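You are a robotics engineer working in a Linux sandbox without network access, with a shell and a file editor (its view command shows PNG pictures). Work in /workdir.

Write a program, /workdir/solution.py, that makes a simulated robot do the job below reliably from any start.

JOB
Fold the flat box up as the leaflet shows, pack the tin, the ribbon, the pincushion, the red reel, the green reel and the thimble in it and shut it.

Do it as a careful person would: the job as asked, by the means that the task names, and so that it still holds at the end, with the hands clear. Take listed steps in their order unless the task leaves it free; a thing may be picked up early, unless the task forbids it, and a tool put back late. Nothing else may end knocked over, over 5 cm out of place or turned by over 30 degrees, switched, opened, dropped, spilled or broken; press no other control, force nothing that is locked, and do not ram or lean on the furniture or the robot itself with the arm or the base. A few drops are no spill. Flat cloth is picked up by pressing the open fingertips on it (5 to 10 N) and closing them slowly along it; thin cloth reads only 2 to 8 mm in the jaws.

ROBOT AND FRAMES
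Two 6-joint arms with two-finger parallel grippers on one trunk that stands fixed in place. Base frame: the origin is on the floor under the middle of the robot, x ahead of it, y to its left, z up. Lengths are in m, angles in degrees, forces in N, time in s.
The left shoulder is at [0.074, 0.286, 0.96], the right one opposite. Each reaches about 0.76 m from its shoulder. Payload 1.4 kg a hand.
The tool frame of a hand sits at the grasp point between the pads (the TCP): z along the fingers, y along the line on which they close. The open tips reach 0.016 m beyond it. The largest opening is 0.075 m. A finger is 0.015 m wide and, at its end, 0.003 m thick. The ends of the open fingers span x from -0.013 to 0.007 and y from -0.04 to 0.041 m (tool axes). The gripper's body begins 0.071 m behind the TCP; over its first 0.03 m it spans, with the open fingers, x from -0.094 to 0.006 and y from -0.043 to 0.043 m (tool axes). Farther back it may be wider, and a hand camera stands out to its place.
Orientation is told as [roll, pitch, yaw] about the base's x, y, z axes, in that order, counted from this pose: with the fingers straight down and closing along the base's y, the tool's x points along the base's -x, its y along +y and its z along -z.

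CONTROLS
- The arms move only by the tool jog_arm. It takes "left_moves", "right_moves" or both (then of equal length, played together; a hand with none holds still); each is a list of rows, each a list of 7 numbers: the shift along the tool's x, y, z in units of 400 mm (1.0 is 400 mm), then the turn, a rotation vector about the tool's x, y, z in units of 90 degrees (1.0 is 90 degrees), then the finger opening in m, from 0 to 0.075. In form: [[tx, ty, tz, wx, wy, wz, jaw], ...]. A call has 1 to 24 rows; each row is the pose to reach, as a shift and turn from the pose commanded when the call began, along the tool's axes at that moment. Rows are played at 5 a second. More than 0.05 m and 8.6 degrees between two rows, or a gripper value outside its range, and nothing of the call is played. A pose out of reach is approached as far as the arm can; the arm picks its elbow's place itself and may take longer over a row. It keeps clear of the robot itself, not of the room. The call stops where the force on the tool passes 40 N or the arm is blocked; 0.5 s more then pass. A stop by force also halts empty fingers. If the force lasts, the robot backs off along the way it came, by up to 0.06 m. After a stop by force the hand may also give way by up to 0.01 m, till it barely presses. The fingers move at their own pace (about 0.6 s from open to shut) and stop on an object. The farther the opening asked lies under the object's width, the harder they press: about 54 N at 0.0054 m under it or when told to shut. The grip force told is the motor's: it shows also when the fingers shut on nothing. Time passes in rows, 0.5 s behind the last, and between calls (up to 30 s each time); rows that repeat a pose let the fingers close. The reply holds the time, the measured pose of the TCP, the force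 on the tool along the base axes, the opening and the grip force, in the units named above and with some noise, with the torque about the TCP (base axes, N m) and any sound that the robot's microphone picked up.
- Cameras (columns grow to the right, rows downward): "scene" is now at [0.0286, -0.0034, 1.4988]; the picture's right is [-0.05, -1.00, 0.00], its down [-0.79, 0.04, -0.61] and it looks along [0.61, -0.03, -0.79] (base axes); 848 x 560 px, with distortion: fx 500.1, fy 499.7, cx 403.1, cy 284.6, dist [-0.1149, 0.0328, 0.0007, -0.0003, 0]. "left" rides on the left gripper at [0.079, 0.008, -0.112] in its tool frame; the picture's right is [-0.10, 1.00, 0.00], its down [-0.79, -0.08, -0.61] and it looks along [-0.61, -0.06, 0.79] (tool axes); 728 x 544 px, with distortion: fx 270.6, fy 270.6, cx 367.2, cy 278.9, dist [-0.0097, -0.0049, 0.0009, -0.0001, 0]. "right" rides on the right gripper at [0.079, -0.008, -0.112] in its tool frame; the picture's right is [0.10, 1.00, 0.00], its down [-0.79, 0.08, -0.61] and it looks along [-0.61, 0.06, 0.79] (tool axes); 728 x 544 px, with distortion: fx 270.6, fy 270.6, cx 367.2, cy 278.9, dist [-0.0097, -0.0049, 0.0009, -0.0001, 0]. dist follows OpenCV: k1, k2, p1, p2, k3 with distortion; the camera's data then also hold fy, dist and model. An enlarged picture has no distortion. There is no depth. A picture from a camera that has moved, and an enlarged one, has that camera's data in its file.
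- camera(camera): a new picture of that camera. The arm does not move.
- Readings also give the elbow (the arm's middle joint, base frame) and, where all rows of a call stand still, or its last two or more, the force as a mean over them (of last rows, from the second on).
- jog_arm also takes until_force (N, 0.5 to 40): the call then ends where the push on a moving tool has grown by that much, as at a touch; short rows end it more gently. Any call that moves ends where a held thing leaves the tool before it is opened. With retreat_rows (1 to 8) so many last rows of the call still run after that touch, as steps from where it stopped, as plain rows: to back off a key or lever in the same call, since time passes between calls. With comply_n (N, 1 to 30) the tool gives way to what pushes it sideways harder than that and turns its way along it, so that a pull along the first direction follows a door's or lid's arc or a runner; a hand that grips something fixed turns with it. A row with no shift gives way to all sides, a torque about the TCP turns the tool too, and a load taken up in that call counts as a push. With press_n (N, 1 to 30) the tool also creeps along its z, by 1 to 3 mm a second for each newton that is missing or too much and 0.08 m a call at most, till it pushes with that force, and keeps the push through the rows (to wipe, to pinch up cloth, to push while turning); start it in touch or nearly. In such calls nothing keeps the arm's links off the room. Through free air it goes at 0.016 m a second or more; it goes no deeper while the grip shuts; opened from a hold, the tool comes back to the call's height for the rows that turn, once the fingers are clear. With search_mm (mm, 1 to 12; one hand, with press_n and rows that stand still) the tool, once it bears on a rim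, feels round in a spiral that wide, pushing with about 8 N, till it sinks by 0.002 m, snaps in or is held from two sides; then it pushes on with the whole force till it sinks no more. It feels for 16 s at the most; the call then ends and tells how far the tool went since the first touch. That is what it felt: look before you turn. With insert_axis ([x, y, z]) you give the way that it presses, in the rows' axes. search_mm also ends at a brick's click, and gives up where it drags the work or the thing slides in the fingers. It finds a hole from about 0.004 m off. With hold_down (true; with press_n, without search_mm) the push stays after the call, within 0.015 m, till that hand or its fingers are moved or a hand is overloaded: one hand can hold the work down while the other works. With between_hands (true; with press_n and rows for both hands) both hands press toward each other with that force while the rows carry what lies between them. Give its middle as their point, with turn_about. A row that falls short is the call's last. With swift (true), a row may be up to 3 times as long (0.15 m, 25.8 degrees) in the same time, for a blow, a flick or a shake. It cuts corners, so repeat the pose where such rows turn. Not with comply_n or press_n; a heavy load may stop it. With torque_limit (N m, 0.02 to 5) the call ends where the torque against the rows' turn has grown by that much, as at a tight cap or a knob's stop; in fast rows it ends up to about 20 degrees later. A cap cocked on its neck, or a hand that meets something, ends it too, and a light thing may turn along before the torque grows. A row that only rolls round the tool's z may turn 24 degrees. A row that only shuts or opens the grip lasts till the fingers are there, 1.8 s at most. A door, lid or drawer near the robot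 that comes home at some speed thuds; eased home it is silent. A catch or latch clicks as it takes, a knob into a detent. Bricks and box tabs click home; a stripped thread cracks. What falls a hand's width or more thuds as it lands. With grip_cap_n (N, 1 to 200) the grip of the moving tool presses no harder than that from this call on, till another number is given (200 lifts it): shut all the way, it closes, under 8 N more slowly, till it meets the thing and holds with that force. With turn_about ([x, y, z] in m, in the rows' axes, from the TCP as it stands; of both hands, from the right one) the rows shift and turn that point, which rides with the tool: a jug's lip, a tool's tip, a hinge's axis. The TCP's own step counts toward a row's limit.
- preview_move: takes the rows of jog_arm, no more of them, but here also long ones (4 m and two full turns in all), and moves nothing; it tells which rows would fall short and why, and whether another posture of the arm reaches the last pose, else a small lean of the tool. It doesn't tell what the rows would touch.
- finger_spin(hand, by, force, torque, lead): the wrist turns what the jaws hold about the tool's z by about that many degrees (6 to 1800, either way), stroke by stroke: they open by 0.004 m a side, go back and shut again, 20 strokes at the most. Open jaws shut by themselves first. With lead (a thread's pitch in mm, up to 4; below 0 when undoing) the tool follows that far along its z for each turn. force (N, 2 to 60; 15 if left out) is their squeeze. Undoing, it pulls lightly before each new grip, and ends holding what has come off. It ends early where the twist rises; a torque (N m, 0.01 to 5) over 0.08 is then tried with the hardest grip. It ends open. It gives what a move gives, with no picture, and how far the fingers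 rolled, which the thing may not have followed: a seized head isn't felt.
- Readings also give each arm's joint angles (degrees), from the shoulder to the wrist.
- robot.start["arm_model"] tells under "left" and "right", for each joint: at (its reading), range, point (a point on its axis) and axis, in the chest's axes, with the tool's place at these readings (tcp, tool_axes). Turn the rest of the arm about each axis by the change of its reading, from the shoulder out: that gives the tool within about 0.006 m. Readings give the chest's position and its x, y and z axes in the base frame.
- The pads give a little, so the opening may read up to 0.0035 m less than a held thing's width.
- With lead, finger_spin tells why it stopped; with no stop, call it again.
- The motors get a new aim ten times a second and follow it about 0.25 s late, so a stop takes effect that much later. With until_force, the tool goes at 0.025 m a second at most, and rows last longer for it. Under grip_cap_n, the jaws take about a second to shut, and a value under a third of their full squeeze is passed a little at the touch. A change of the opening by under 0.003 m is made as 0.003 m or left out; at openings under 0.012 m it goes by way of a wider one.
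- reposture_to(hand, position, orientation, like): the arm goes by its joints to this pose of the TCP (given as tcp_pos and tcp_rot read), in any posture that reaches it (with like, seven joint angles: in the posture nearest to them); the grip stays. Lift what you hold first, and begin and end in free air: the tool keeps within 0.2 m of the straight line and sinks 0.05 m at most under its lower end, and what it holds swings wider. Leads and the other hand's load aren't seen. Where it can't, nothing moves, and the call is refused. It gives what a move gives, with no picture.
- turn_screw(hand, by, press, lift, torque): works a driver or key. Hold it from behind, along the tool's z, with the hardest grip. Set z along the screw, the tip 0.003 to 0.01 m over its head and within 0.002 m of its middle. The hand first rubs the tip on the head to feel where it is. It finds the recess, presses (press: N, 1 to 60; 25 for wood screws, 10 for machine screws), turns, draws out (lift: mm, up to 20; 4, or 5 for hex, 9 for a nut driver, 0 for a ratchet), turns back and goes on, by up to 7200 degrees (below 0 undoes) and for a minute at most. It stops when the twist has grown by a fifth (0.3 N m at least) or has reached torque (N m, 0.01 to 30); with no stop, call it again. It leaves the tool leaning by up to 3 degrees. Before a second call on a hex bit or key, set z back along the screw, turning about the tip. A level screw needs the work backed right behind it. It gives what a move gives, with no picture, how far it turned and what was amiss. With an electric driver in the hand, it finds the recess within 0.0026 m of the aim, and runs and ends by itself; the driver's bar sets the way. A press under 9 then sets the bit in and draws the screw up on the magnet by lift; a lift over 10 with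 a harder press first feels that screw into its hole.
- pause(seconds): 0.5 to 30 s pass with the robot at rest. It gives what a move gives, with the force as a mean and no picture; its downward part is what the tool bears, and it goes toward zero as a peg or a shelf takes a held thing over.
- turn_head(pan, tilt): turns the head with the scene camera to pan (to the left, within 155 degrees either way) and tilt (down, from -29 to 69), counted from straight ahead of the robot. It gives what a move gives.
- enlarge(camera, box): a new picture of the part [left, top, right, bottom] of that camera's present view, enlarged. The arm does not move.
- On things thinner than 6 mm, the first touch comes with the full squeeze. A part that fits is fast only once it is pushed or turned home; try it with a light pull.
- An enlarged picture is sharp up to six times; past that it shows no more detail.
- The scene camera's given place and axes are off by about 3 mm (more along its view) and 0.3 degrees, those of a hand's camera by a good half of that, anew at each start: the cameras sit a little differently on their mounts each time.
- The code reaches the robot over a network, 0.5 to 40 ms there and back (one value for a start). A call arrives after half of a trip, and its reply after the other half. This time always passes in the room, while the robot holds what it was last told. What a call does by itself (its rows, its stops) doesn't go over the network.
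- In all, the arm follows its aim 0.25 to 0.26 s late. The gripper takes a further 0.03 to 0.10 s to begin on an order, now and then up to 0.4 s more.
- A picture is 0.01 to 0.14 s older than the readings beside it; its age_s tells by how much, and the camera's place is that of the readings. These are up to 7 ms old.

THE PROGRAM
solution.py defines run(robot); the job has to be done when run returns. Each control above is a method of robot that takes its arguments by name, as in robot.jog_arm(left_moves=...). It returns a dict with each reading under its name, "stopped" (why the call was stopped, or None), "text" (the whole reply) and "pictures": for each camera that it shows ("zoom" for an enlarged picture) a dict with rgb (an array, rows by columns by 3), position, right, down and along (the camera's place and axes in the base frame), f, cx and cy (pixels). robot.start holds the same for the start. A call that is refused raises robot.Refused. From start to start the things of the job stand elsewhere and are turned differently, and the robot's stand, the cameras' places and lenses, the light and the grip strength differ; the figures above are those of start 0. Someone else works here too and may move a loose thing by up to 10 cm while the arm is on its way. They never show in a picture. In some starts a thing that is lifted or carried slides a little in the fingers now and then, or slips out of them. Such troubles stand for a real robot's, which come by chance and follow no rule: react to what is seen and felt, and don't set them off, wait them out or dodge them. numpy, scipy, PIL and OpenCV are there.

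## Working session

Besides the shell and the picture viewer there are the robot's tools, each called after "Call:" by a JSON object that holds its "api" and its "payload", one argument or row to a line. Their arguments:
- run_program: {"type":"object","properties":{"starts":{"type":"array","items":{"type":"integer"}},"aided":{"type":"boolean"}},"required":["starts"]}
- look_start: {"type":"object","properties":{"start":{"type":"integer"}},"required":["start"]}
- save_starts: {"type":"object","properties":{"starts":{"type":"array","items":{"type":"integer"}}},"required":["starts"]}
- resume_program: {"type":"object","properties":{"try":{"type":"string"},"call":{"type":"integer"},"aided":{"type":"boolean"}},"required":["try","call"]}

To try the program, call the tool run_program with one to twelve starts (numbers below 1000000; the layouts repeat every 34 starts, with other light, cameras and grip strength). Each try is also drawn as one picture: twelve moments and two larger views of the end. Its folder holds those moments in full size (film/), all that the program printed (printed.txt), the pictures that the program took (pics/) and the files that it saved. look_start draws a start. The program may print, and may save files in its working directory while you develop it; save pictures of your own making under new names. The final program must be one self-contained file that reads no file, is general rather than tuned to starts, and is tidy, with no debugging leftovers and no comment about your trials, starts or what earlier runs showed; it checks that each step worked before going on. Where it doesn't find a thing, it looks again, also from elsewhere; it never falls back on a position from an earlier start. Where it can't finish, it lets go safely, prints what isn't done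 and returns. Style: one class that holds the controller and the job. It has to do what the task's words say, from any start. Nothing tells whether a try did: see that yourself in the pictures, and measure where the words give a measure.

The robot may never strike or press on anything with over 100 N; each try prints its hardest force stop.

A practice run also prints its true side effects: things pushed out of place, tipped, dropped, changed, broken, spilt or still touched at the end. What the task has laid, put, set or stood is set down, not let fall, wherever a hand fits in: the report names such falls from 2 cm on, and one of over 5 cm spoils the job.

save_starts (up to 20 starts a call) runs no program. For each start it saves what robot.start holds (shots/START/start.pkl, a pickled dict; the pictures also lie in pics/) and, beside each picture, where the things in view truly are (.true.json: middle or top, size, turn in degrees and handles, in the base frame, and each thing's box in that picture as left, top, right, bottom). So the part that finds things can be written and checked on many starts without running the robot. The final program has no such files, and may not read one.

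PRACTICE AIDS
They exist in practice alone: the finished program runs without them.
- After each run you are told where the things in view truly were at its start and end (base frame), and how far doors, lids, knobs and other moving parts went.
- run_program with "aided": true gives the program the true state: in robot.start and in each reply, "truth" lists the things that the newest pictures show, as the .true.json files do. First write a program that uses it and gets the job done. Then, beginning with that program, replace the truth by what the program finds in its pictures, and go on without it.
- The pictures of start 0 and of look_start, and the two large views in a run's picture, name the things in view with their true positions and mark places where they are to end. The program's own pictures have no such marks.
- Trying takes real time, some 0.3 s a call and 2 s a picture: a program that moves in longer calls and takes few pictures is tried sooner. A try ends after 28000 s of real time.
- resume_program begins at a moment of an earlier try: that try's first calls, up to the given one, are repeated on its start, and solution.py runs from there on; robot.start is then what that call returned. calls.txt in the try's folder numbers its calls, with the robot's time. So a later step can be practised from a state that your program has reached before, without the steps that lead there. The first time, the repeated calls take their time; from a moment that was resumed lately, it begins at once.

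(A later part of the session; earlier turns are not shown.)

```bash
cd /workdir && cat p4_job.py
```

```text
    # ---------------------------------------------------------------- handling card

    def hold(self, hand, x, y, force=16, heading=85, least=35, roll=45, height=110):
        """Presses the card on the table with shut fingers that point toward the heading."""
        toward = X * cos(heading) + Y * sin(heading)
        for lean in range(least, 56, 5):
            axes = (tool(ZERO, leaning(toward, lean), -toward) @ turn(Z, roll))[:3, :3]
            target = pose((x, y, CARD + bulge(axes, -Z)), axes)
            if self.reaches(hand, shift(*toward * 15) @ target):
                break
        self.travel(hand, shift(z=14) @ target, 0, height)
        self.settle(hand, 3)
        self.move(hand, key(target, rows=3), key(target, force=-Z * force, rows=4))

    def pinch(self, hand, target, jaw=50, thick=CARD):
        """Takes a standing panel by its faces from above."""
        self.travel(hand, target, jaw, 85)
        self.settle(hand, 2.5)
        width = self.grip(hand, 0)
        if not thick - 2.5 < width < thick + 3.5:
            raise Failed(f'the {hand} hand holds {width:.1f} mm instead of the card')

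    def lift_edge(self, crease, out, width, push, tilt=0, camera=Y, lean=4.5):
        """Raises a panel from the table: one finger presses on its edge and takes it up by friction."""
        def at(angle, inward, down=0, clear=ZERO, rows=1):
            along, normal = swung(out, angle)
            tip = crease + (Z - normal) * CARD / 2 + along * width - Z * ramp(angle, 28, 0, 48, 8, 72, 16)
            force = normal * ramp(angle, 0, 0, 10, 2.5, 30, 2) - out * inward - Z * down
            return one_finger(tip + clear + Z * 7 * sin(tilt), out, lean, 50, force, tilt, rows, camera)
        self.travel(LEFT, *at(0, 0, clear=8 * out + 12 * Z)[:2])
        self.settle(LEFT)
        pressing = self.load[RIGHT][2] * Z
        self.move(RIGHT, key(self.aim(RIGHT), force=pressing + push / 3 * out, rows=2), rest=0)
        self.move(LEFT, at(0, 0, 10, 5 * out, 4), at(0, 0, 5, 5 * out), at(0, 6.5, 5, rows=4), at(0, 6.5, 12, rows=3))
        self.move(LEFT, at(0, push, rows=3), *[at(angle, push * ramp(angle, 44, 1, 66, 0.4))
                                               for angle in (3, 7, 12, 18, 24, 30, 36, 42, 48, 54, 60, 66)])
        self.show('lift')
        self.move(LEFT, at(50, 0, clear=10 * out + 5 * Z, rows=5))
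        self.move(RIGHT, key(self.aim(RIGHT), force=pressing, rows=2), rest=0)

    def tip_up(self, hand, holder, grip, sign, degrees):
        """Tips what the hand has pinched over one side of the base, where the holder keeps a panel flat."""
        arc = [key(turn(Y, sign * angle, sign * SIDE * X) @ grip) for angle in np.linspace(0, degrees, 10)]
        self.move(hand, *arc, rest=12)
        self.show('tipped', RIGHT, HANDS)
        self.move(hand, *arc[:-4:-1], rest=0)
        self.move(holder, key(self.aim(holder), rows=3), key(shift(20 * sign, 0, 45) @ self.aim(holder)), rest=0)
        self.move(hand, *arc[-4::-1], rest=2)
        self.grip(hand, 30)
        self.move(hand, key(shift(z=50) @ grip))

    def overfold(self, crease, out, width, last, hard=0, tilt=25, camera=Y):
        """Pushes a partly raised panel far past upright, so that it springs back to about upright.
        The force follows what the crease asks for; hard is added near the end."""
        def at(angle, force=0, clear=ZERO):
            along, normal = swung(out, angle)
            depth = ramp(angle, 15, 11, 35, 17, 60, 20, 90, 17, 120, 14) * (Z if angle < 90 else along)
            tip = crease + (Z - normal) * CARD / 2 + along * width - depth + Z * 7 * sin(tilt)
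            push = normal * force * ramp(angle, 15, 0.3, 70, 1) - out * (force > 0) * ramp(angle, 40, 4, 70, 0)
            return one_finger(tip + clear, out, ramp(angle, 70, 7, 110, 0), ramp(angle, 84, 50, 120, 30), push, tilt, 1, camera)
        self.travel(LEFT, *at(15, 0, 10 * out + 4 * Z)[:2], height=25 if self.aim(LEFT)[2, 3] < 60 else 110)
        force, angle = 2.7, min(95, last - 15)
        self.move(LEFT, at(15, 0, 4 * out), at(15), *[at(a, force) for a in np.linspace(15, angle, 17)])
        steps = ((112, 0.4), (128, 0.4), (142, 0.4 + hard / 2)) if last > 142 else ()
        for goal, more in (*steps, (last, 0.5 + hard / 2), (last, 0), (last, 0)):
            normal = swung(out, angle)[1]
            lag = (self.aim(LEFT) - self.where(LEFT))[:3, 3] @ normal
            force = np.clip(force + more + 0.7 * lag / self.compliance(LEFT, normal), 1, 16)
            self.move(LEFT, *[at(a, force) for a in np.linspace(angle, goal, 4)[1:]], rest=2)
            angle = goal
        self.call('pause', seconds=2)
        self.show('over')
        self.unload(LEFT)
        self.move(LEFT, *[at(a) for a in np.linspace(last, last * 0.6 - 18, 7)])

    # ---------------------------------------------------------------- the side walls and their ears

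    def fold_side(self, sign):
        if sign > 0:
            self.hold(RIGHT, -30, -45, 21, heading=88, least=40, roll=-70)
        else:
            self.hold(RIGHT, 22, -45, 22, heading=92, least=45, roll=50)
        self.lift_edge(np.array([sign * SIDE, -8 * sign, 0]), sign * X, WALL, 7.5 + sign)
        self.show('lifted')
        self.overfold(np.array([sign * SIDE, 28, 0]), sign * X, WALL, 149 + sign, hard=5)

    def fold_ear(self, across, lengthwise, last=158):
        """Takes an ear from above and turns it until it lies almost against its side wall."""
        hinge, axis = np.array([across * SIDE, lengthwise * EAR, 0]), across * lengthwise * Z
        grip = tool(hinge + lengthwise * 45 * Y + 32 * Z, -Z, lengthwise * across * Y)

        def turned(angle, twist=0):
            return key(turn(axis, angle, hinge) @ grip, moment=axis * twist)
        self.pinch(LEFT, shift(x=14 * across) @ turned(4)[0], 70)
        self.show('pinch', 0)
        self.move(LEFT, *[turned(angle, 50 + 1.4 * angle) for angle in np.linspace(8, last - 16, 18)], pace=32)
        self.correct(LEFT)
        self.move(LEFT, *[turned(angle, 50 + 1.4 * angle) for angle in (last - 10, last - 5, last)], rest=12)
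        self.show('ear')
        self.unload(LEFT)
        self.move(LEFT, *[turned(angle) for angle in np.linspace(last, 88, 10)], pace=32)
        self.grip(LEFT, 26)

    # ---------------------------------------------------------------- the front wall

    def fold_front(self):
        """The left hand lifts the box by an ear to let the right one under the front wall, and then holds it down."""
        def at(y, z, lean, jaw, forward=0, upward=0, rows=1):
            hand = turn(X, lean) @ turn(Y, ramp(lean, 0, -20, 30, 0)) @ tool(ZERO, -Z, -X)
            tip, force = np.array([-45, y, z]), forward * Y + upward * Z
            middle = tip - hand[:3, 1] * jaw / 2
            return key(shift(*middle) @ hand, jaw, force, np.cross(tip - middle, force), rows)
        ear = np.array([-48, EAR, 20])
        grip = tool(ear, leaning(X, 6), -X)
        self.pinch(LEFT, grip, 40)
        self.travel(RIGHT, at(-200, 12, 47, 0)[0], 0, 30 if self.aim(RIGHT)[2, 3] < 40 else 110)
        self.move(LEFT, key(shift(z=22) @ turn(X, -5, ear) @ grip, rows=5))
        self.move(RIGHT, at(-150, 12, 47, 0), at(-146, 46, 47, 0))
        self.move(LEFT, key(grip, rows=5), key(grip, force=-14 * Z, rows=3))
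        self.track(RIGHT, [at(-136, 54, 47, 0, 1, 2), at(-123, 63, 47, 0, 2, 2), at(-108, 73, 45, 10, 2, 1.5),
                           at(-91, 82, 42, 25, 3, 1), at(-74, 87, 38, 45, 3)], 5)
        self.show('up', RIGHT)
        self.track(RIGHT, [at(-58, 89, 36, 58, 4, -1), at(-44, 85, 35, 64, 4, -3), at(-33, 76, 35, 64, 3, -4),
                           at(-28, 66, 35, 64, 2, -5)], 2)
        self.show('over', RIGHT)
        self.unload(LEFT)
        self.grip(LEFT, 30)
        self.move(LEFT, key(shift(z=50) @ self.aim(LEFT)), key(shift(x=40, y=140, z=110) @ self.aim(LEFT)))
        try:
            self.track(RIGHT, [at(-26, 52, 20, 62, 1, -6), at(-25, 40, 12, 56, 0, -6), at(-27, 28, 5, 50, 0, -5),
                               at(-34, 19, 0, 50, 0, -3)], 2)
        except Slipped:
            pass
        self.show('down', RIGHT, (RIGHT,))
        self.unload(RIGHT)
        self.grip(RIGHT, 0, 12)
        self.move(RIGHT, key(shift(z=-8) @ self.aim(RIGHT), force=-22 * Z, rows=5), rest=3)
        self.show('pinched', RIGHT, (RIGHT,))

    # ---------------------------------------------------------------- the lid

    def start_wing(self, sign):
        """Creases a wing against the table."""
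        grip = tool((-35, -63, 33), leaning(X, 50), -X) if sign > 0 else tool((15, -63, 26), leaning(X, 15), -X)
        spot = tool((sign * 108, 195, CARD), -Z, Y)
        self.travel(LEFT, shift(z=12) @ spot, 0)
        self.settle(LEFT, 3)
        self.pinch(RIGHT, grip, 40, 9.8)
        self.move(LEFT, key(spot, rows=3), key(spot, force=-14 * Z, rows=4))
        self.tip_up(RIGHT, LEFT, grip, sign, 43.5 - 3.5 * sign)

    def fold_wing(self, sign):
        if sign > 0:
            self.hold(RIGHT, -40, 160, 21, heading=73, least=46, roll=-30)
        else:
            self.hold(RIGHT, 26, 137, 22, heading=62, least=40, roll=60)
        self.overfold(np.array([sign * WING, 203, 0]), sign * X, 45.6, 157)

    def fold_flap(self):
        self.hold(RIGHT, -33, 155, 23, heading=70, least=46, roll=-30)
        self.lift_edge(np.array([-10, FLAP, 0]), Y, 44.6, 8, 0, -X)
        self.show('lifted')
        self.overfold(np.array([8, FLAP, 0]), Y, 44.6, 121, 0, 0, -X)

    def fold_back(self):
        """The right hand tips the tray to let the left one under the lid, and then holds it down."""
        grip = tool((-10, -63, 22), leaning(X, 15), -X)
        self.pinch(RIGHT, grip, 44, 9.8)
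        self.travel(LEFT, nudge(300, 22, 47)[0], 0)
        self.settle(LEFT, 3)
        self.move(RIGHT, key(turn(X, 12, -68 * Y) @ grip, rows=5))
        self.move(LEFT, nudge(218, 24, 47), nudge(212, 50, 47))
        self.show('under', RIGHT, HANDS)
        self.move(RIGHT, key(grip, rows=4), key(grip, force=-12 * Z, moment=-250 * X, rows=3))
        arc = []
        for angle in range(22, 93, 5):
            along, normal = swung(Y, angle)
            tip = BACK * Y + along * ramp(angle, 16, 153, 45, 150, 72, 100, 90, 46) - normal * 4
            arc.append(nudge(tip[1], tip[2], 47, normal * ramp(angle, 20, 1, 72, 2.5, 90, 6)))
        self.move(LEFT, *arc, rest=8)
        self.show('back', RIGHT, HANDS)
        self.move(LEFT, nudge(100, 60, 47), nudge(140, 80, 47), nudge(215, 80, 47))
        self.unload(RIGHT)
        self.grip(RIGHT, 40)
        self.move(RIGHT, key(shift(z=55) @ grip))

    def shut(self, rest=66, tuck=91):
        """One left finger brings the lid over and the other backs the box up. The right fingers first hold
        the front wall down, then bend the flap in."""
        hinge, jaw = np.array([0, BACK, WALL + 1]), 73

        def on_lid(angle, force=2.2, backing=0, clear=0):
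            along, normal = swung(Y, angle)
            upper = hinge + along * ramp(angle, 90, 72, 130, 60, 150, 58, 169, 52) - normal * (2.5 + clear)
            lean = min(49, np.degrees(np.arccos(np.clip((BACK + 3.5 + clear - upper[1]) / jaw, 0, 1))))
            half = (Y * cos(lean) - Z * sin(lean)) * jaw / 2
            return key(shift(*upper + half - 12 * X) @ nudge(0, 0, lean)[0], jaw, normal * force - Y * backing,
                       np.cross(half, -normal * force - Y * backing))

        def on_flap(angle, bend, clear=0):
            along, normal = swung(Y, angle + bend)
            tip = hinge + swung(Y, angle)[0] * (FLAP - LID) + along * 30 - normal * (3.5 + clear)
            return key(shift(*tip + 10 * X) @ nudge(0, 0, -48)[0], 0, normal * max(0, bend - rest) * 0.11)
        self.travel(RIGHT, nudge(-58, 70, -50)[0], 0)
        self.settle(RIGHT)
        self.move(RIGHT, nudge(-58, 57, -50, rows=2), nudge(-58, 57, -50, -10 * Z + 2 * Y, rows=4))
        self.travel(LEFT, shift(y=120, z=-10) @ on_lid(72)[0], jaw)
        self.move(LEFT, key(shift(y=50) @ on_lid(72)[0]), *[on_lid(angle) for angle in np.linspace(72, 141, 13)])
        self.show('half', RIGHT, HANDS)
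        self.move(RIGHT, nudge(-64, 66, -50, rows=4), nudge(-108, 90, -50), nudge(-98, 135, -48), on_flap(141, rest, 18))
        self.settle(RIGHT, 2.5)
        self.zoom()
        self.move(RIGHT, on_flap(141, rest, 8))

        def both(path):
            self.together([on_lid(angle, ramp(bend, rest, 2.2, 86, 1.2, 106, 2.6), 0.085 * (bend - rest)) for angle, bend in path],
                          [on_flap(angle, bend) for angle, bend in path])
        both(np.linspace((141, rest), (146, 82), 8))
        self.show('bent', RIGHT, HANDS)
        both(np.linspace((146, 82), (153, tuck), 8))
        self.show('bent', RIGHT, HANDS)
        self.zoom()
        both(np.linspace((153, tuck), (167, tuck), 10))
        self.show('in', RIGHT, HANDS)
        self.zoom()
        self.together([on_lid(168, 3.5)[:3] + (5,)], [nudge(-78, 66, -48, rows=5)])
        self.move(RIGHT, nudge(-105, 105, -40))
        self.show('let go', RIGHT, HANDS)
        self.move(RIGHT, nudge(-44, 100, -35), nudge(-44, 80, -35, -2 * Z, 3), nudge(-48, 56, -35, -5 * Z, 6), rest=5)
        self.show('pressed', RIGHT, HANDS)
        self.move(LEFT, key(shift(y=12, z=8) @ self.aim(LEFT), rows=4), key(shift(y=70, z=80) @ self.aim(LEFT)))
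        self.show('left off', RIGHT, HANDS)
        self.unload(RIGHT)
        self.move(RIGHT, key(shift(z=15) @ self.aim(RIGHT), rows=4), key(shift(y=-60, z=60) @ self.aim(RIGHT)))
        self.show('free', RIGHT, HANDS)
        for _ in range(2):
            self.call('pause', seconds=30)
            self.show('later', RIGHT, ())
```

```bash
cd /workdir && cat dev.py base.py exp.py mk.py; echo ------; cat e2.py; echo -----; cat dry.py; echo ----; cat v.py tr.py
```

```text
import pickle, base64, time
np.set_printoptions(precision=1, suppress=True, linewidth=200)
TRACE=[];SEEN=set()
class Dev(BoxPacker):
    def __init__(s, robot):
        s.log=[];s.ckpt={};s.count=0;s.truth={}
        if SAVED:
            s.__dict__.update(pickle.loads(base64.b64decode(SAVED)));s.robot=robot;s.state.update(robot.start)
        else:
            BoxPacker.__init__(s, robot)
    def call(s, name, **k):
        r=BoxPacker.call(s, name, **k);s.count+=1
        if r.get('heard'): print('   heard',r['heard'],s.count)
        x=[l for l in r['text'].split('\n') if l and not l.startswith(('clock','left','right','chest','head','stops so far','stopped'))]
        if x and name in('jog_arm','pause'): print('   note',' '.join(x)[:150])
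        if name in('jog_arm','pause') and 'left' in s.goal and 'right' in s.goal:
            TRACE.append('%d %s '%(s.count,name[0])+' '.join(s.hand(h)+' q'+str(np.degrees(s.joints(h)).round().astype(int)).replace('  ',' ') for h in HANDS if h+'_moves' in k)+(' STOP' if r['stopped'] else ''))
        if r.get('pictures') and name in('camera','enlarge'):
            s.truth={t['name'].replace('flat box ',''):t for t in r.get('truth') or []}
            s.log.append(dict(pic=list(r['pictures'].values())[0],cam=k['camera'],truth=r.get('truth'),count=s.count,box=s.box.copy(),joints={h:s.joints(h) for h in HANDS},state={a:b for a,b in s.state.items() if a not in('pictures','truth','text','arm_model')}))
        return r
    def restate(s,h):
        if 'left' in s.goal and 'right' in s.goal: print('   restate',s.hand(h))
        BoxPacker.restate(s,h)
    def mark(s, name):
        d={k:v for k,v in s.__dict__.items() if k not in('robot','log','ckpt')};d['state']={a:b for a,b in s.state.items() if a not in('pictures','truth','text')}
        s.ckpt[name]=(s.count,pickle.dumps(d));print('#',name,s.count,'t%.0f'%s.state['clock'])
    def parts(s):
        o=' '.join('%s=%.0f'%(''.join(w[0] for w in n.split()),t['now']) for n,t in s.truth.items() if 'now' in t and abs(t['now'])>1.5)
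        t=s.truth.get('flat box')
        if t:
            c=apply(inverse(s.box),np.multiply(t['centre'],1000));o+=' box(%.0f,%.0f,%.0f y%.0f t%.0f)'%(*c,t['yaw']-np.degrees(np.arctan2(s.box[1,0],s.box[0,0])),t['tilt'])
        return o
    def hand(s,h):
        return '%s(%.0f,%.0f,%.1f) e(%.0f,%.0f,%.0f) w%.1f f(%.0f,%.0f,%.0f)'%(h[0],*s.where(h)[:3,3],*(s.where(h)-s.aim(h))[:3,3],s.width(h),*s.state[h+'_contact_force'])
    def show(s, tag, cam=LEFT, hands=(LEFT,)):
        if cam: s.call('camera',camera=cam)
        print('  ',tag,*[s.hand(h) for h in hands],s.parts() if cam else '')
    def zoom(s, tag='', at=(0,0,30), size=170):
        if not hasattr(s,'sc'): s.sc={k:v for k,v in s.call('camera',camera='scene')['pictures']['scene'].items() if k!='rgb'}
        p=s.sc;d=np.array([p['right'],p['down'],p['along']])@(apply(s.box,at)-np.multiply(p['position'],1000));u=d[:2]/d[2]*p['f']+[p['cx'],p['cy']];r=size*p['f']/d[2]
        s.call('enlarge',camera='scene',box=np.clip([u[0]-r,u[1]-r*.66,u[0]+r,u[1]+r*.66],0,[848,560,848,560]).tolist());print('  ',tag,s.parts())
    def locate(s, tag='locate', cam=LEFT):
        s.call('camera',camera=cam)
        if 'flat box' not in s.truth: s.call('camera',camera='scene')
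        print('  ',tag,s.parts());t=s.truth.get('flat box')
        if t: s.box=shift(t['centre'][0]*1000,t['centre'][1]*1000,740)@turn(Z,t['yaw'])
def run(robot):
    d=Dev(robot)
    try:
        go=START is None
        for name,step in STEPS:
            go=go or name==START
            if go:
                d.mark(name)
                if name==STOP: break
                step(d)
        else: d.mark('end')
    except Failed as e: print('FAILED',str(e)[:170]);[print(t) for t in TRACE[-2:]]
    finally:
        pickle.dump(TRACE,open('trace.pkl','wb'));pickle.dump(d.log,open('log.pkl','wb'));pickle.dump(d.ckpt,open('ckpt.pkl','wb'))
def begin(s):
    s.offset={'left': np.radians([-0.34, 0.15, 0.7, -0.84, 0.55, 3.64]), 'right': np.radians([-2.09, 0.73, 0.8, 2.84, 0.0, 2.44])}
    for h in HANDS: s.relax(h)
    s.call('turn_head',pan=25,tilt=62)
    s.park(RIGHT)
    s.box=shift(356,97,740)@turn(Z,-3.2)
def drag(s,spot,motion,N=10):
    t=tool((*spot,CARD),-Z,-X)
    s.travel(LEFT,shift(z=10)@t,OPEN)
    s.move(LEFT,key(t,rows=3),key(t,force=-N*Z,rows=3))
    s.track(LEFT,[key(turn(Z,motion[2]*f,np.array([*spot,0])+np.array([*motion[:2],0])*f)@shift(motion[0]*f,motion[1]*f)@t,force=-N*Z) for f in np.linspace(0,1,13)[1:]],4)
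    s.show('dragged',0);s.unload(LEFT);s.move(LEFT,key(shift(z=80)@s.aim(LEFT)));s.locate(str(motion))
def drags(s):
    drag(s,(0,0),(30,100,0))
    drag(s,(0,0),(0,0,40))
    drag(s,(0,180),(0,0,-40))
    drag(s,(0,0),(0,60,-20))
    for i in range(2):
        m=inverse(s.box)@shift(390,200,740);drag(s,(0,0),(m[0,3],m[1,3],np.degrees(np.arctan2(m[1,0],m[0,0]))))
def up(s,tag='up'):
    s.unload(LEFT);s.travel(LEFT,tool((0,190,130),-Z,Y));s.locate(tag)
def ears(s,b):
    if b>0: s.hold(RIGHT,10,-165,13,heading=75,least=51,roll=85,height=30)
    for a in(-1,1): s.fold_ear(a,b)
    up(s)
def fin(s): s.park(RIGHT);s.park(LEFT);s.zoom()
def front(s):
    s.unload(RIGHT);s.move(RIGHT,key(shift(y=-45,z=20)@s.aim(RIGHT)));s.fold_front()
def up2(s,tag='up'):
    s.unload(LEFT);s.travel(LEFT,tool((0,320,130),leaning(-Y,10),Y));s.locate(tag)
def retry(s,fold,name,least):
    for i in range(3):
        fold();up2(s)
        if s.truth.get(name,{}).get('now',0)>least: return
    raise Failed(name)
STEPS=[('tip1',lambda s:(s.start_wing(1),s.locate())),('tip2',lambda s:(s.start_wing(-1),up2(s))),('wing1',lambda s:(s.fold_wing(1),up2(s))),('wing2',lambda s:(s.fold_wing(-1),up2(s))),('flap',lambda s:retry(s,s.fold_flap,'lid flap',35)),
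('back',lambda s:(s.fold_back(),s.locate('back',RIGHT))),('shut',lambda s:s.shut()),('fin',fin)]
TR={'far side':90,'near side':90,'far back ear':90,'near back ear':90,'far front ear':90,'near front ear':90,'front':90,'top':90,'inner':90}
FOLDS={'tip1':TR,'wing1':TR,'wing2':{**TR,'far wing':97},'flap':{**TR,'far wing':97,'near wing':97}}
# mk.py [run step] [stop=name]: builds solution.py; with run+step it embeds that checkpoint and prints the call to resume from
import sys,glob,pickle,base64
a=[x for x in sys.argv[1:] if '=' not in x];o=dict(x.split('=') for x in sys.argv[1:] if '=' in x);saved=start=None
if a:
    d=sorted(glob.glob('runs/*'))[-1] if a[0]=='-' else glob.glob(f'runs/{int(a[0]):03d}_*')[0]
    n,b=pickle.load(open(d+'/ckpt.pkl','rb'))[a[1]];saved=base64.b64encode(b).decode();start=a[2] if len(a)>2 else a[1];print('resume',d[5:],n)
src=''.join(open(f).read() for f in('p1_head.py','p2_arm.py','p3_see.py','p4_job.py','dev.py','base.py',o.get('exp','exp')+'.py'))
open('solution.py','w').write(src+f'\nSAVED={saved!r}\nSTART={start!r}\nSTOP={o.get("stop")!r}\n')
------
def ang(s,*names,cam=RIGHT):
    s.call('camera',camera=cam);return ' '.join('%.1f'%s.truth[n]['now'] if n in s.truth else '-' for n in names)
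def click(s):
    def P(t): print(t,'w%.1f g%.0f z%.1f'%(s.width(RIGHT),s.state['right_finger_force'],s.where(RIGHT)[2,3]),ang(s,'front wall','wall top','inner wall'))
    P('start');s.grip(RIGHT,0,200);P('full');a=s.aim(RIGHT)
    s.move(RIGHT,key(a,force=-20*Z,rows=4),rest=3);P('down')
    s.unload(RIGHT);s.grip(RIGHT,20);P('open');s.grip(RIGHT,0,12);P('cap12')
    s.move(RIGHT,key(shift(z=-8)@a,force=-22*Z,rows=5),rest=3);P('down')
    s.grip(RIGHT,0,200);P('full');s.unload(RIGHT)
    g=shift(402,105,740);m=inverse(s.box)@g;a=s.aim(RIGHT)
    s.move(RIGHT,key(shift(z=5)@a),key(shift(z=5)@m@a),key(m@a));s.box=g
    s.grip(RIGHT,30);s.move(RIGHT,key(shift(x=30,z=90)@s.aim(RIGHT)));s.call('pause',seconds=3);P('free');s.locate('done',RIGHT)
    print([k for k in s.state if not k.startswith(('left','right'))])
def reloc(s):
    a,b=s.truth.get('flat box'),s.truth.get('lid')
    if a and b:
        a,b=np.multiply(a['centre'],1000),np.multiply(b['centre'],1000);d=b-a;s.box=shift(b[0],b[1],740)@turn(Z,np.degrees(np.arctan2(-d[0],d[1])))@shift(y=-181.3)
def trial(s,tilt,lean,seat,push,fast,y=186):
    out=-X;crease=np.array([-WING,y,0]);width=45.6
    def at(angle,inward,down=0,clear=ZERO,rows=1):
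        along,normal=swung(out,angle);tip=crease+(Z-normal)*CARD/2+along*width
        force=normal*ramp(angle,0,0,10,2.5,30,2)-out*inward-Z*down
        return one_finger(tip+clear+Z*7*sin(tilt),out,lean,50,force,tilt,rows,Y)
    def P():
        w=s.where(LEFT);t=w[:3,3]+w[:3,1]*np.sign(w[:3,1]@out)*25-Z*7*sin(tilt);return '(%.1f %.1f %s)'%(t[0]+127.6,t[2],ang(s,'left lid wing',cam=LEFT))
    s.travel(LEFT,*at(0,0,clear=8*out+12*Z)[:2],height=20);s.settle(LEFT)
    s.move(LEFT,at(0,0,10,5*out,4),at(0,0,5,5*out,1),at(0,7,5,rows=4),at(0,7,seat,rows=3),at(0,push,seat,rows=1));w=s.where(LEFT);o=['lean%.1f'%np.degrees(np.arcsin(-w[:3,2]@out))]
    if fast: s.move(LEFT,at(0,push,rows=1),at(6,push),at(11,push))
    else: s.move(LEFT,at(0,push,rows=6),*[at(angle,push) for angle in np.r_[1:9:1.25]])
    o+=[P()];print(tilt,lean,seat,push,fast,*o)
    s.move(LEFT,at(8,0,clear=8*out+8*Z,rows=3));reloc(s)
def trials(s):
    L=[(15,0,17,7,0),(15,1.5,17,7,0),(15,3,17,7,0),(15,4.5,17,7,0),(6,0,17,7,0),(6,1.5,17,7,0),(6,3,17,7,0),(6,4.5,17,7,0),
       (15,-1.5,17,7,0),(15,3,17,4,0),(15,1.5,17,4,0),(15,3,17,11,0),(15,1.5,17,11,0),(15,3,8,7,0),(15,1.5,8,7,0),(6,3,17,11,0)]
    for i,p in enumerate(L):
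        if i==0:
            s.travel(LEFT,tool((-130,240,60),leaning(-Y,15),Y),50);s.call('camera',camera=LEFT);reloc(s)
            s.hold(RIGHT,36,140,25,heading=61,least=40,roll=60,height=40 if i else 110)
        try: trial(s,*p)
        except Failed as e: print(p,str(e)[:90])
STEPS=[('click',click),('trials',trials)]
-----
# kinematic mock: dry.py [x,y,yaw] [-v]; reports limits, hand-hand and plate clearances per step
import pickle,sys,numpy as np,base64
G={};exec(open('solution.py').read(),G);globals().update({k:G[k] for k in('pose','rotation','rotation_vector','Rotation','inverse','apply','TIP','DOWN','HANDS','shift','turn','Z')})
ROWS=[int(a[1:]) for a in sys.argv if a[0]=='@'];np.set_printoptions(legacy='1.25')
BOX=[np.array(a.split(','),float) for a in sys.argv[1:] if ',' in a]
def links(K,h,q):
    c=K.chain[h];T=np.eye(4);P=[];A=[]
    for p,a,d in zip(c['points'],c['axes'],q-c['zero']):
        P.append(apply(T,p));A.append(T[:3,:3]@a);R=rotation(a*d);T=T@pose(p-R@p,R)
    return T@c['tip']@inverse(TIP),P,A
def spheres(K,h,q,jaw):
    T,P,A=links(K,h,q);L=[]
    for s in(-1,1):
        L+=[(-3,s*(jaw/2+2),8,6),(-8,s*(jaw/2+4),-8,10),(-8,s*(jaw/2+7),-30,13),(-32,s*(jaw/2+7),-32,13)]+[(x,s*(jaw/2+12),-58,14) for x in(-8,-30,-52,-74)]
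    L+=[(x,y,-84,16) for x in(-10,-44,-78) for y in(-29,0,29)]+[(-44,0,z,31) for z in(-105,-130,-155)]+[(90,0,-122,18),(55,0,-127,8),(20,0,-127,8)]
    L=np.array(L);C2=[P[4],P[4]-A[4]*40,P[3]]+[P[3]+(P[2]-P[3])*f for f in(.2,.4,.6,.8,1)]
    return np.vstack([apply(T,L[:,:3]),C2]),np.r_[L[:,3],[32,34]+[36]*6]
import inspect
NAME={}
def ST():
    f=sys._getframe();o=[]
    while f: o.append(f.f_code.co_name);f=f.f_back
    o=o[o.index('play2')+1:];return '<'.join([x for x in o if x not in('move','<lambda>','run','<module>')][:2])
class Mock:
    class Refused(Exception):pass
    def __init__(s,n):
        s.start=pickle.load(open(f'shots/{n}/start.pkl','rb'));s.K=G['BoxPacker'](s);s.pics=s.start['pictures']
        if G['SAVED']: d=pickle.loads(base64.b64decode(G['SAVED']));s.start=d['state'];s.K.chain=d['chain'];s.K.state=dict(s.start)
        s.st=dict(s.start);s.q={h:s.K.joints(h) for h in HANDS};s.T={h:links(s.K,h,s.q[h])[0] for h in HANDS};s.jaw={h:75 for h in HANDS};s.reset();s.card=None
    def reset(s): s.m=dict(cmd=(999,0),slip=(999,0),cplate=(999,0),hands=(999,0),plate=(999,0),low=(999,0),far=(0,0),card=(999,0))
    def sense(s,h):
        q=s.dev.goal[h];T=links(s.K,h,q)[0];s.st[h+'_tcp_pos']=(T[:3,3]/1000).tolist();s.st[h+'_tcp_rot']=Rotation.from_matrix(T[:3,:3]@DOWN).as_euler('xyz',degrees=True).tolist();s.st[h+'_joint angles']=np.insert(np.degrees(q),2,0).tolist()
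    def row(s,plans):
        import copy;d=s.dev;keep={k:copy.deepcopy(getattr(d,k)) for k in('lead','goal','strain','load')};s.rows(plans);d.__dict__.update(keep)
    def rows(s,plans):
        for i in range(max(map(len,plans.values()))):
            d=s.dev;C={}
            for h,p in plans.items(): s.q[h],s.jaw[h],ld=p[min(i,len(p)-1)];d.commands(h,s.q[h],ld)
            C={h:d.goal[h]+d.strain[h]+d.lead[h] if h in d.goal else s.q[h] for h in HANDS};n=d.count;NAME[n]=ST()
            (a,ra),(b,rb)=[spheres(s.K,h,s.q[h]+s.dev.offset[h],s.jaw[h]) for h in HANDS]
            (a0,_),(b0,_),(a1,_),(b1,_)=[spheres(s.K,h,Q[h],s.jaw[h]) for Q in(s.q,C) for h in HANDS]
            gap=lambda a,b:np.linalg.norm(a[:,None]-b,axis=2)-ra[:,None]-rb
            G3=[gap(a1,b1),gap(a1,b0),gap(a0,b1)];v=[round(g.min()) for g in G3]
            if n+1 in ROWS: print(n+1,i+1,v,[np.unravel_index(g.argmin(),g.shape) for g in G3[:2]])
            s.m['cmd']=min(s.m['cmd'],(v[0],n));s.m['slip']=min(s.m['slip'],(v[1 if 'left' in plans else 2],n))
            s.m['cplate']=min(s.m['cplate'],*[(round((np.hypot(np.maximum(c[:,0]-160,0),np.maximum(np.abs(c[:,2]-885)-10,0))-ra).min()),n) for c in(a1,b1)])
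            dd=np.linalg.norm(a[:,None]-b,axis=2)-ra[:,None]-rb
            if round(dd.min())<s.m['hands'][0]: s.worst=(a,ra,b,rb,s.dev.box.copy(),np.unravel_index(dd.argmin(),dd.shape))
            s.m['hands']=min(s.m['hands'],(round((np.linalg.norm(a[:,None]-b,axis=2)-ra[:,None]-rb).min()),n))
            for h,c,r in(('l',a,ra),('r',b,rb)):
                s.m['plate']=min(s.m['plate'],(round((np.hypot(np.maximum(c[:,0]-160,0),np.maximum(np.abs(c[:,2]-885)-10,0))-r).min()),n,h))
                s.m['low']=min(s.m['low'],(round((c[8:,2]-r[8:])[np.r_[4:8,8:len(r)-8]].min()-740),n,h))
            if s.card is not None:
                for h,c,r in(('l',a,ra),('r',b,rb)):
                    k=np.r_[2:8,10:len(r)] if h==G.get('WATCH',{}).get(s.name,'r') else np.r_[16:len(r)]
                    s.m['card']=min(s.m['card'],(round((np.linalg.norm(c[k,None]-apply(s.dev.box,s.card),axis=2)-r[k,None]).min()),n,h))
            s.m['far']=max(s.m['far'],(round((a[:,0]+ra)[a[:,2]<950].max(initial=0)),n))
    def jog_arm(s,**k):
        for h in HANDS:
            if h+'_moves' in k: s.sense(h);s.st[h+'_grip_width']=s.dev.jaw[h]/1000 or Width()
        return dict(s.st,text='',stopped=None)
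    def camera(s,camera): return dict(s.st,text='',pictures={camera:s.pics[camera]},truth=[dict(name=n,now=100) for n in('right lid wing','left lid wing','lid flap')])
    def enlarge(s,camera,box): return dict(s.st,text='',pictures={'zoom':s.pics[camera]})
    def __getattr__(s,n): return lambda **k:dict(s.st,text='')
class Width(float):
    def __new__(c,v=.003): return float.__new__(c,v)
    def __mul__(s,o): return Width(float(s)*o)
    def __lt__(s,o): return True
    def __gt__(s,o): return True
import cv2
exec(open('model0.py').read().split('def project')[0]);PICS=[]
def draw(name,a,ra,b,rb,B,ij):
    im=np.full((520,330,3),255,np.uint8);k=.6;c=B[:3,3]
    top=lambda p:(int(165-(p[1]-c[1])*k),int(150-(p[0]-c[0])*k));side=lambda p:(int(165-(p[1]-c[1])*k),int(515-(p[2]-740)*k))
    cv2.polylines(im,[np.array([top(p) for p in apply(B,np.c_[OUT*1000,0*OUT[:,0]])])],True,(0,150,0));cv2.line(im,top([160,900]),top([160,-900]),(0,0,0))
    for f in(top,side):
        for P,R,col,i in((a,ra,(200,0,0),ij[0]),(b,rb,(0,0,200),ij[1])):
            for j,(p,r) in enumerate(zip(P,R)): cv2.circle(im,f(p),int(r*k),col,2 if j==i else 1)
    cv2.putText(im,name,(3,15),0,.6,(0,0,0));return im
M=Mock(19);D=G['Dev'];play,mark,init=D.play,D.mark,D.__init__
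def init2(s,r): init(s,r);M.dev=s
def play2(s,plans,**k): M.row(plans);play(s,plans,**k)
def mark2(s,name):
    if M.m['hands'][0]<999: print('  %-8s'%M.name,*['%s %s'%(k,'/'.join(map(str,v))+(':'+NAME[v[1]] if v[0]<dict(cmd=25,cplate=30,hands=20,card=8,low=12).get(k,-999) else '')) for k,v in M.m.items() if v[0]<999 and k!='plate'],'!!' if M.m['hands'][0]<15 or M.m['cmd'][0]<22 or M.m['cplate'][0]<30 else '')
    if M.m['hands'][0]<60: PICS.append(draw(M.name,*M.worst))
    M.reset();M.name=name
    if name in G.get('FOLDS',{}):
        F=G['folded'](G['FOLDS'][name]);C=[]
        for n,(_,_,_,o) in G['PANELS'].items():
            o=np.c_[o,np.full(len(o),1.5)];e=np.vstack([np.linspace(a,b,int(np.linalg.norm(a-b)/8)+2) for a,b in zip(o,np.roll(o,1,0))]);C.append(apply(F[n],e))
        C=np.vstack(C);M.card=C[C[:,2]>8]
    if BOX and name not in('begin',):
        b=BOX[min(len(BOX)-1,getattr(s,'phase',0))];s.box=shift(*b[:2],740)@turn(Z,b[2])
D.play,D.mark,D.__init__=play2,mark2,init2
G['print']=print if '-v' in sys.argv else lambda *a,**k:print(*a,'in',M.name,M.dev.count) if a[0]=='FAILED' else None
G['pickle']=type('P',(),dict(dump=staticmethod(lambda *a:None),loads=staticmethod(pickle.loads),dumps=staticmethod(lambda *a:b'')));G['open']=lambda *a:None
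G['run'](M)
if PICS: cv2.imwrite('tmp/m1.png',np.hstack(PICS[:6]))
----
import sys,glob,cv2,numpy as np
from montage import montage
# v.py run cols width idx... (index into the pictures taken)
d=sorted(glob.glob('runs/*'))[-1] if sys.argv[1]=='-' else glob.glob(f'runs/{int(sys.argv[1]):03d}_*')[0]
F=[f for f in sorted(glob.glob(d+'/pics/*.png')) if '/000_' not in f];print(d,len(F))
I=[int(a) for a in sys.argv[4:]] or range(len(F));O=[]
for i in I:
    im=cv2.imread(F[i]);im=np.clip(255*(im/255.)**.75*1.1,0,255).astype(np.uint8)
    if im.shape[:2]!=(565,848): im=cv2.resize(im[:int(im.shape[1]*565/848)],(848,565))
    cv2.putText(im,f'{i} '+F[i].split('/')[-1][:-4],(5,25),0,.9,(0,255,255),2);O.append(im)
montage(O,'tmp/m1.png',int(sys.argv[2]),int(sys.argv[3]))
import sys,glob,pickle
d=sorted(glob.glob('runs/*'))[-1];T=pickle.load(open(d+'/trace.pkl','rb'));a,b=int(sys.argv[1]),int(sys.argv[2])
for t in T:
    if a<=int(t.split()[0])<=b: print(t)
```

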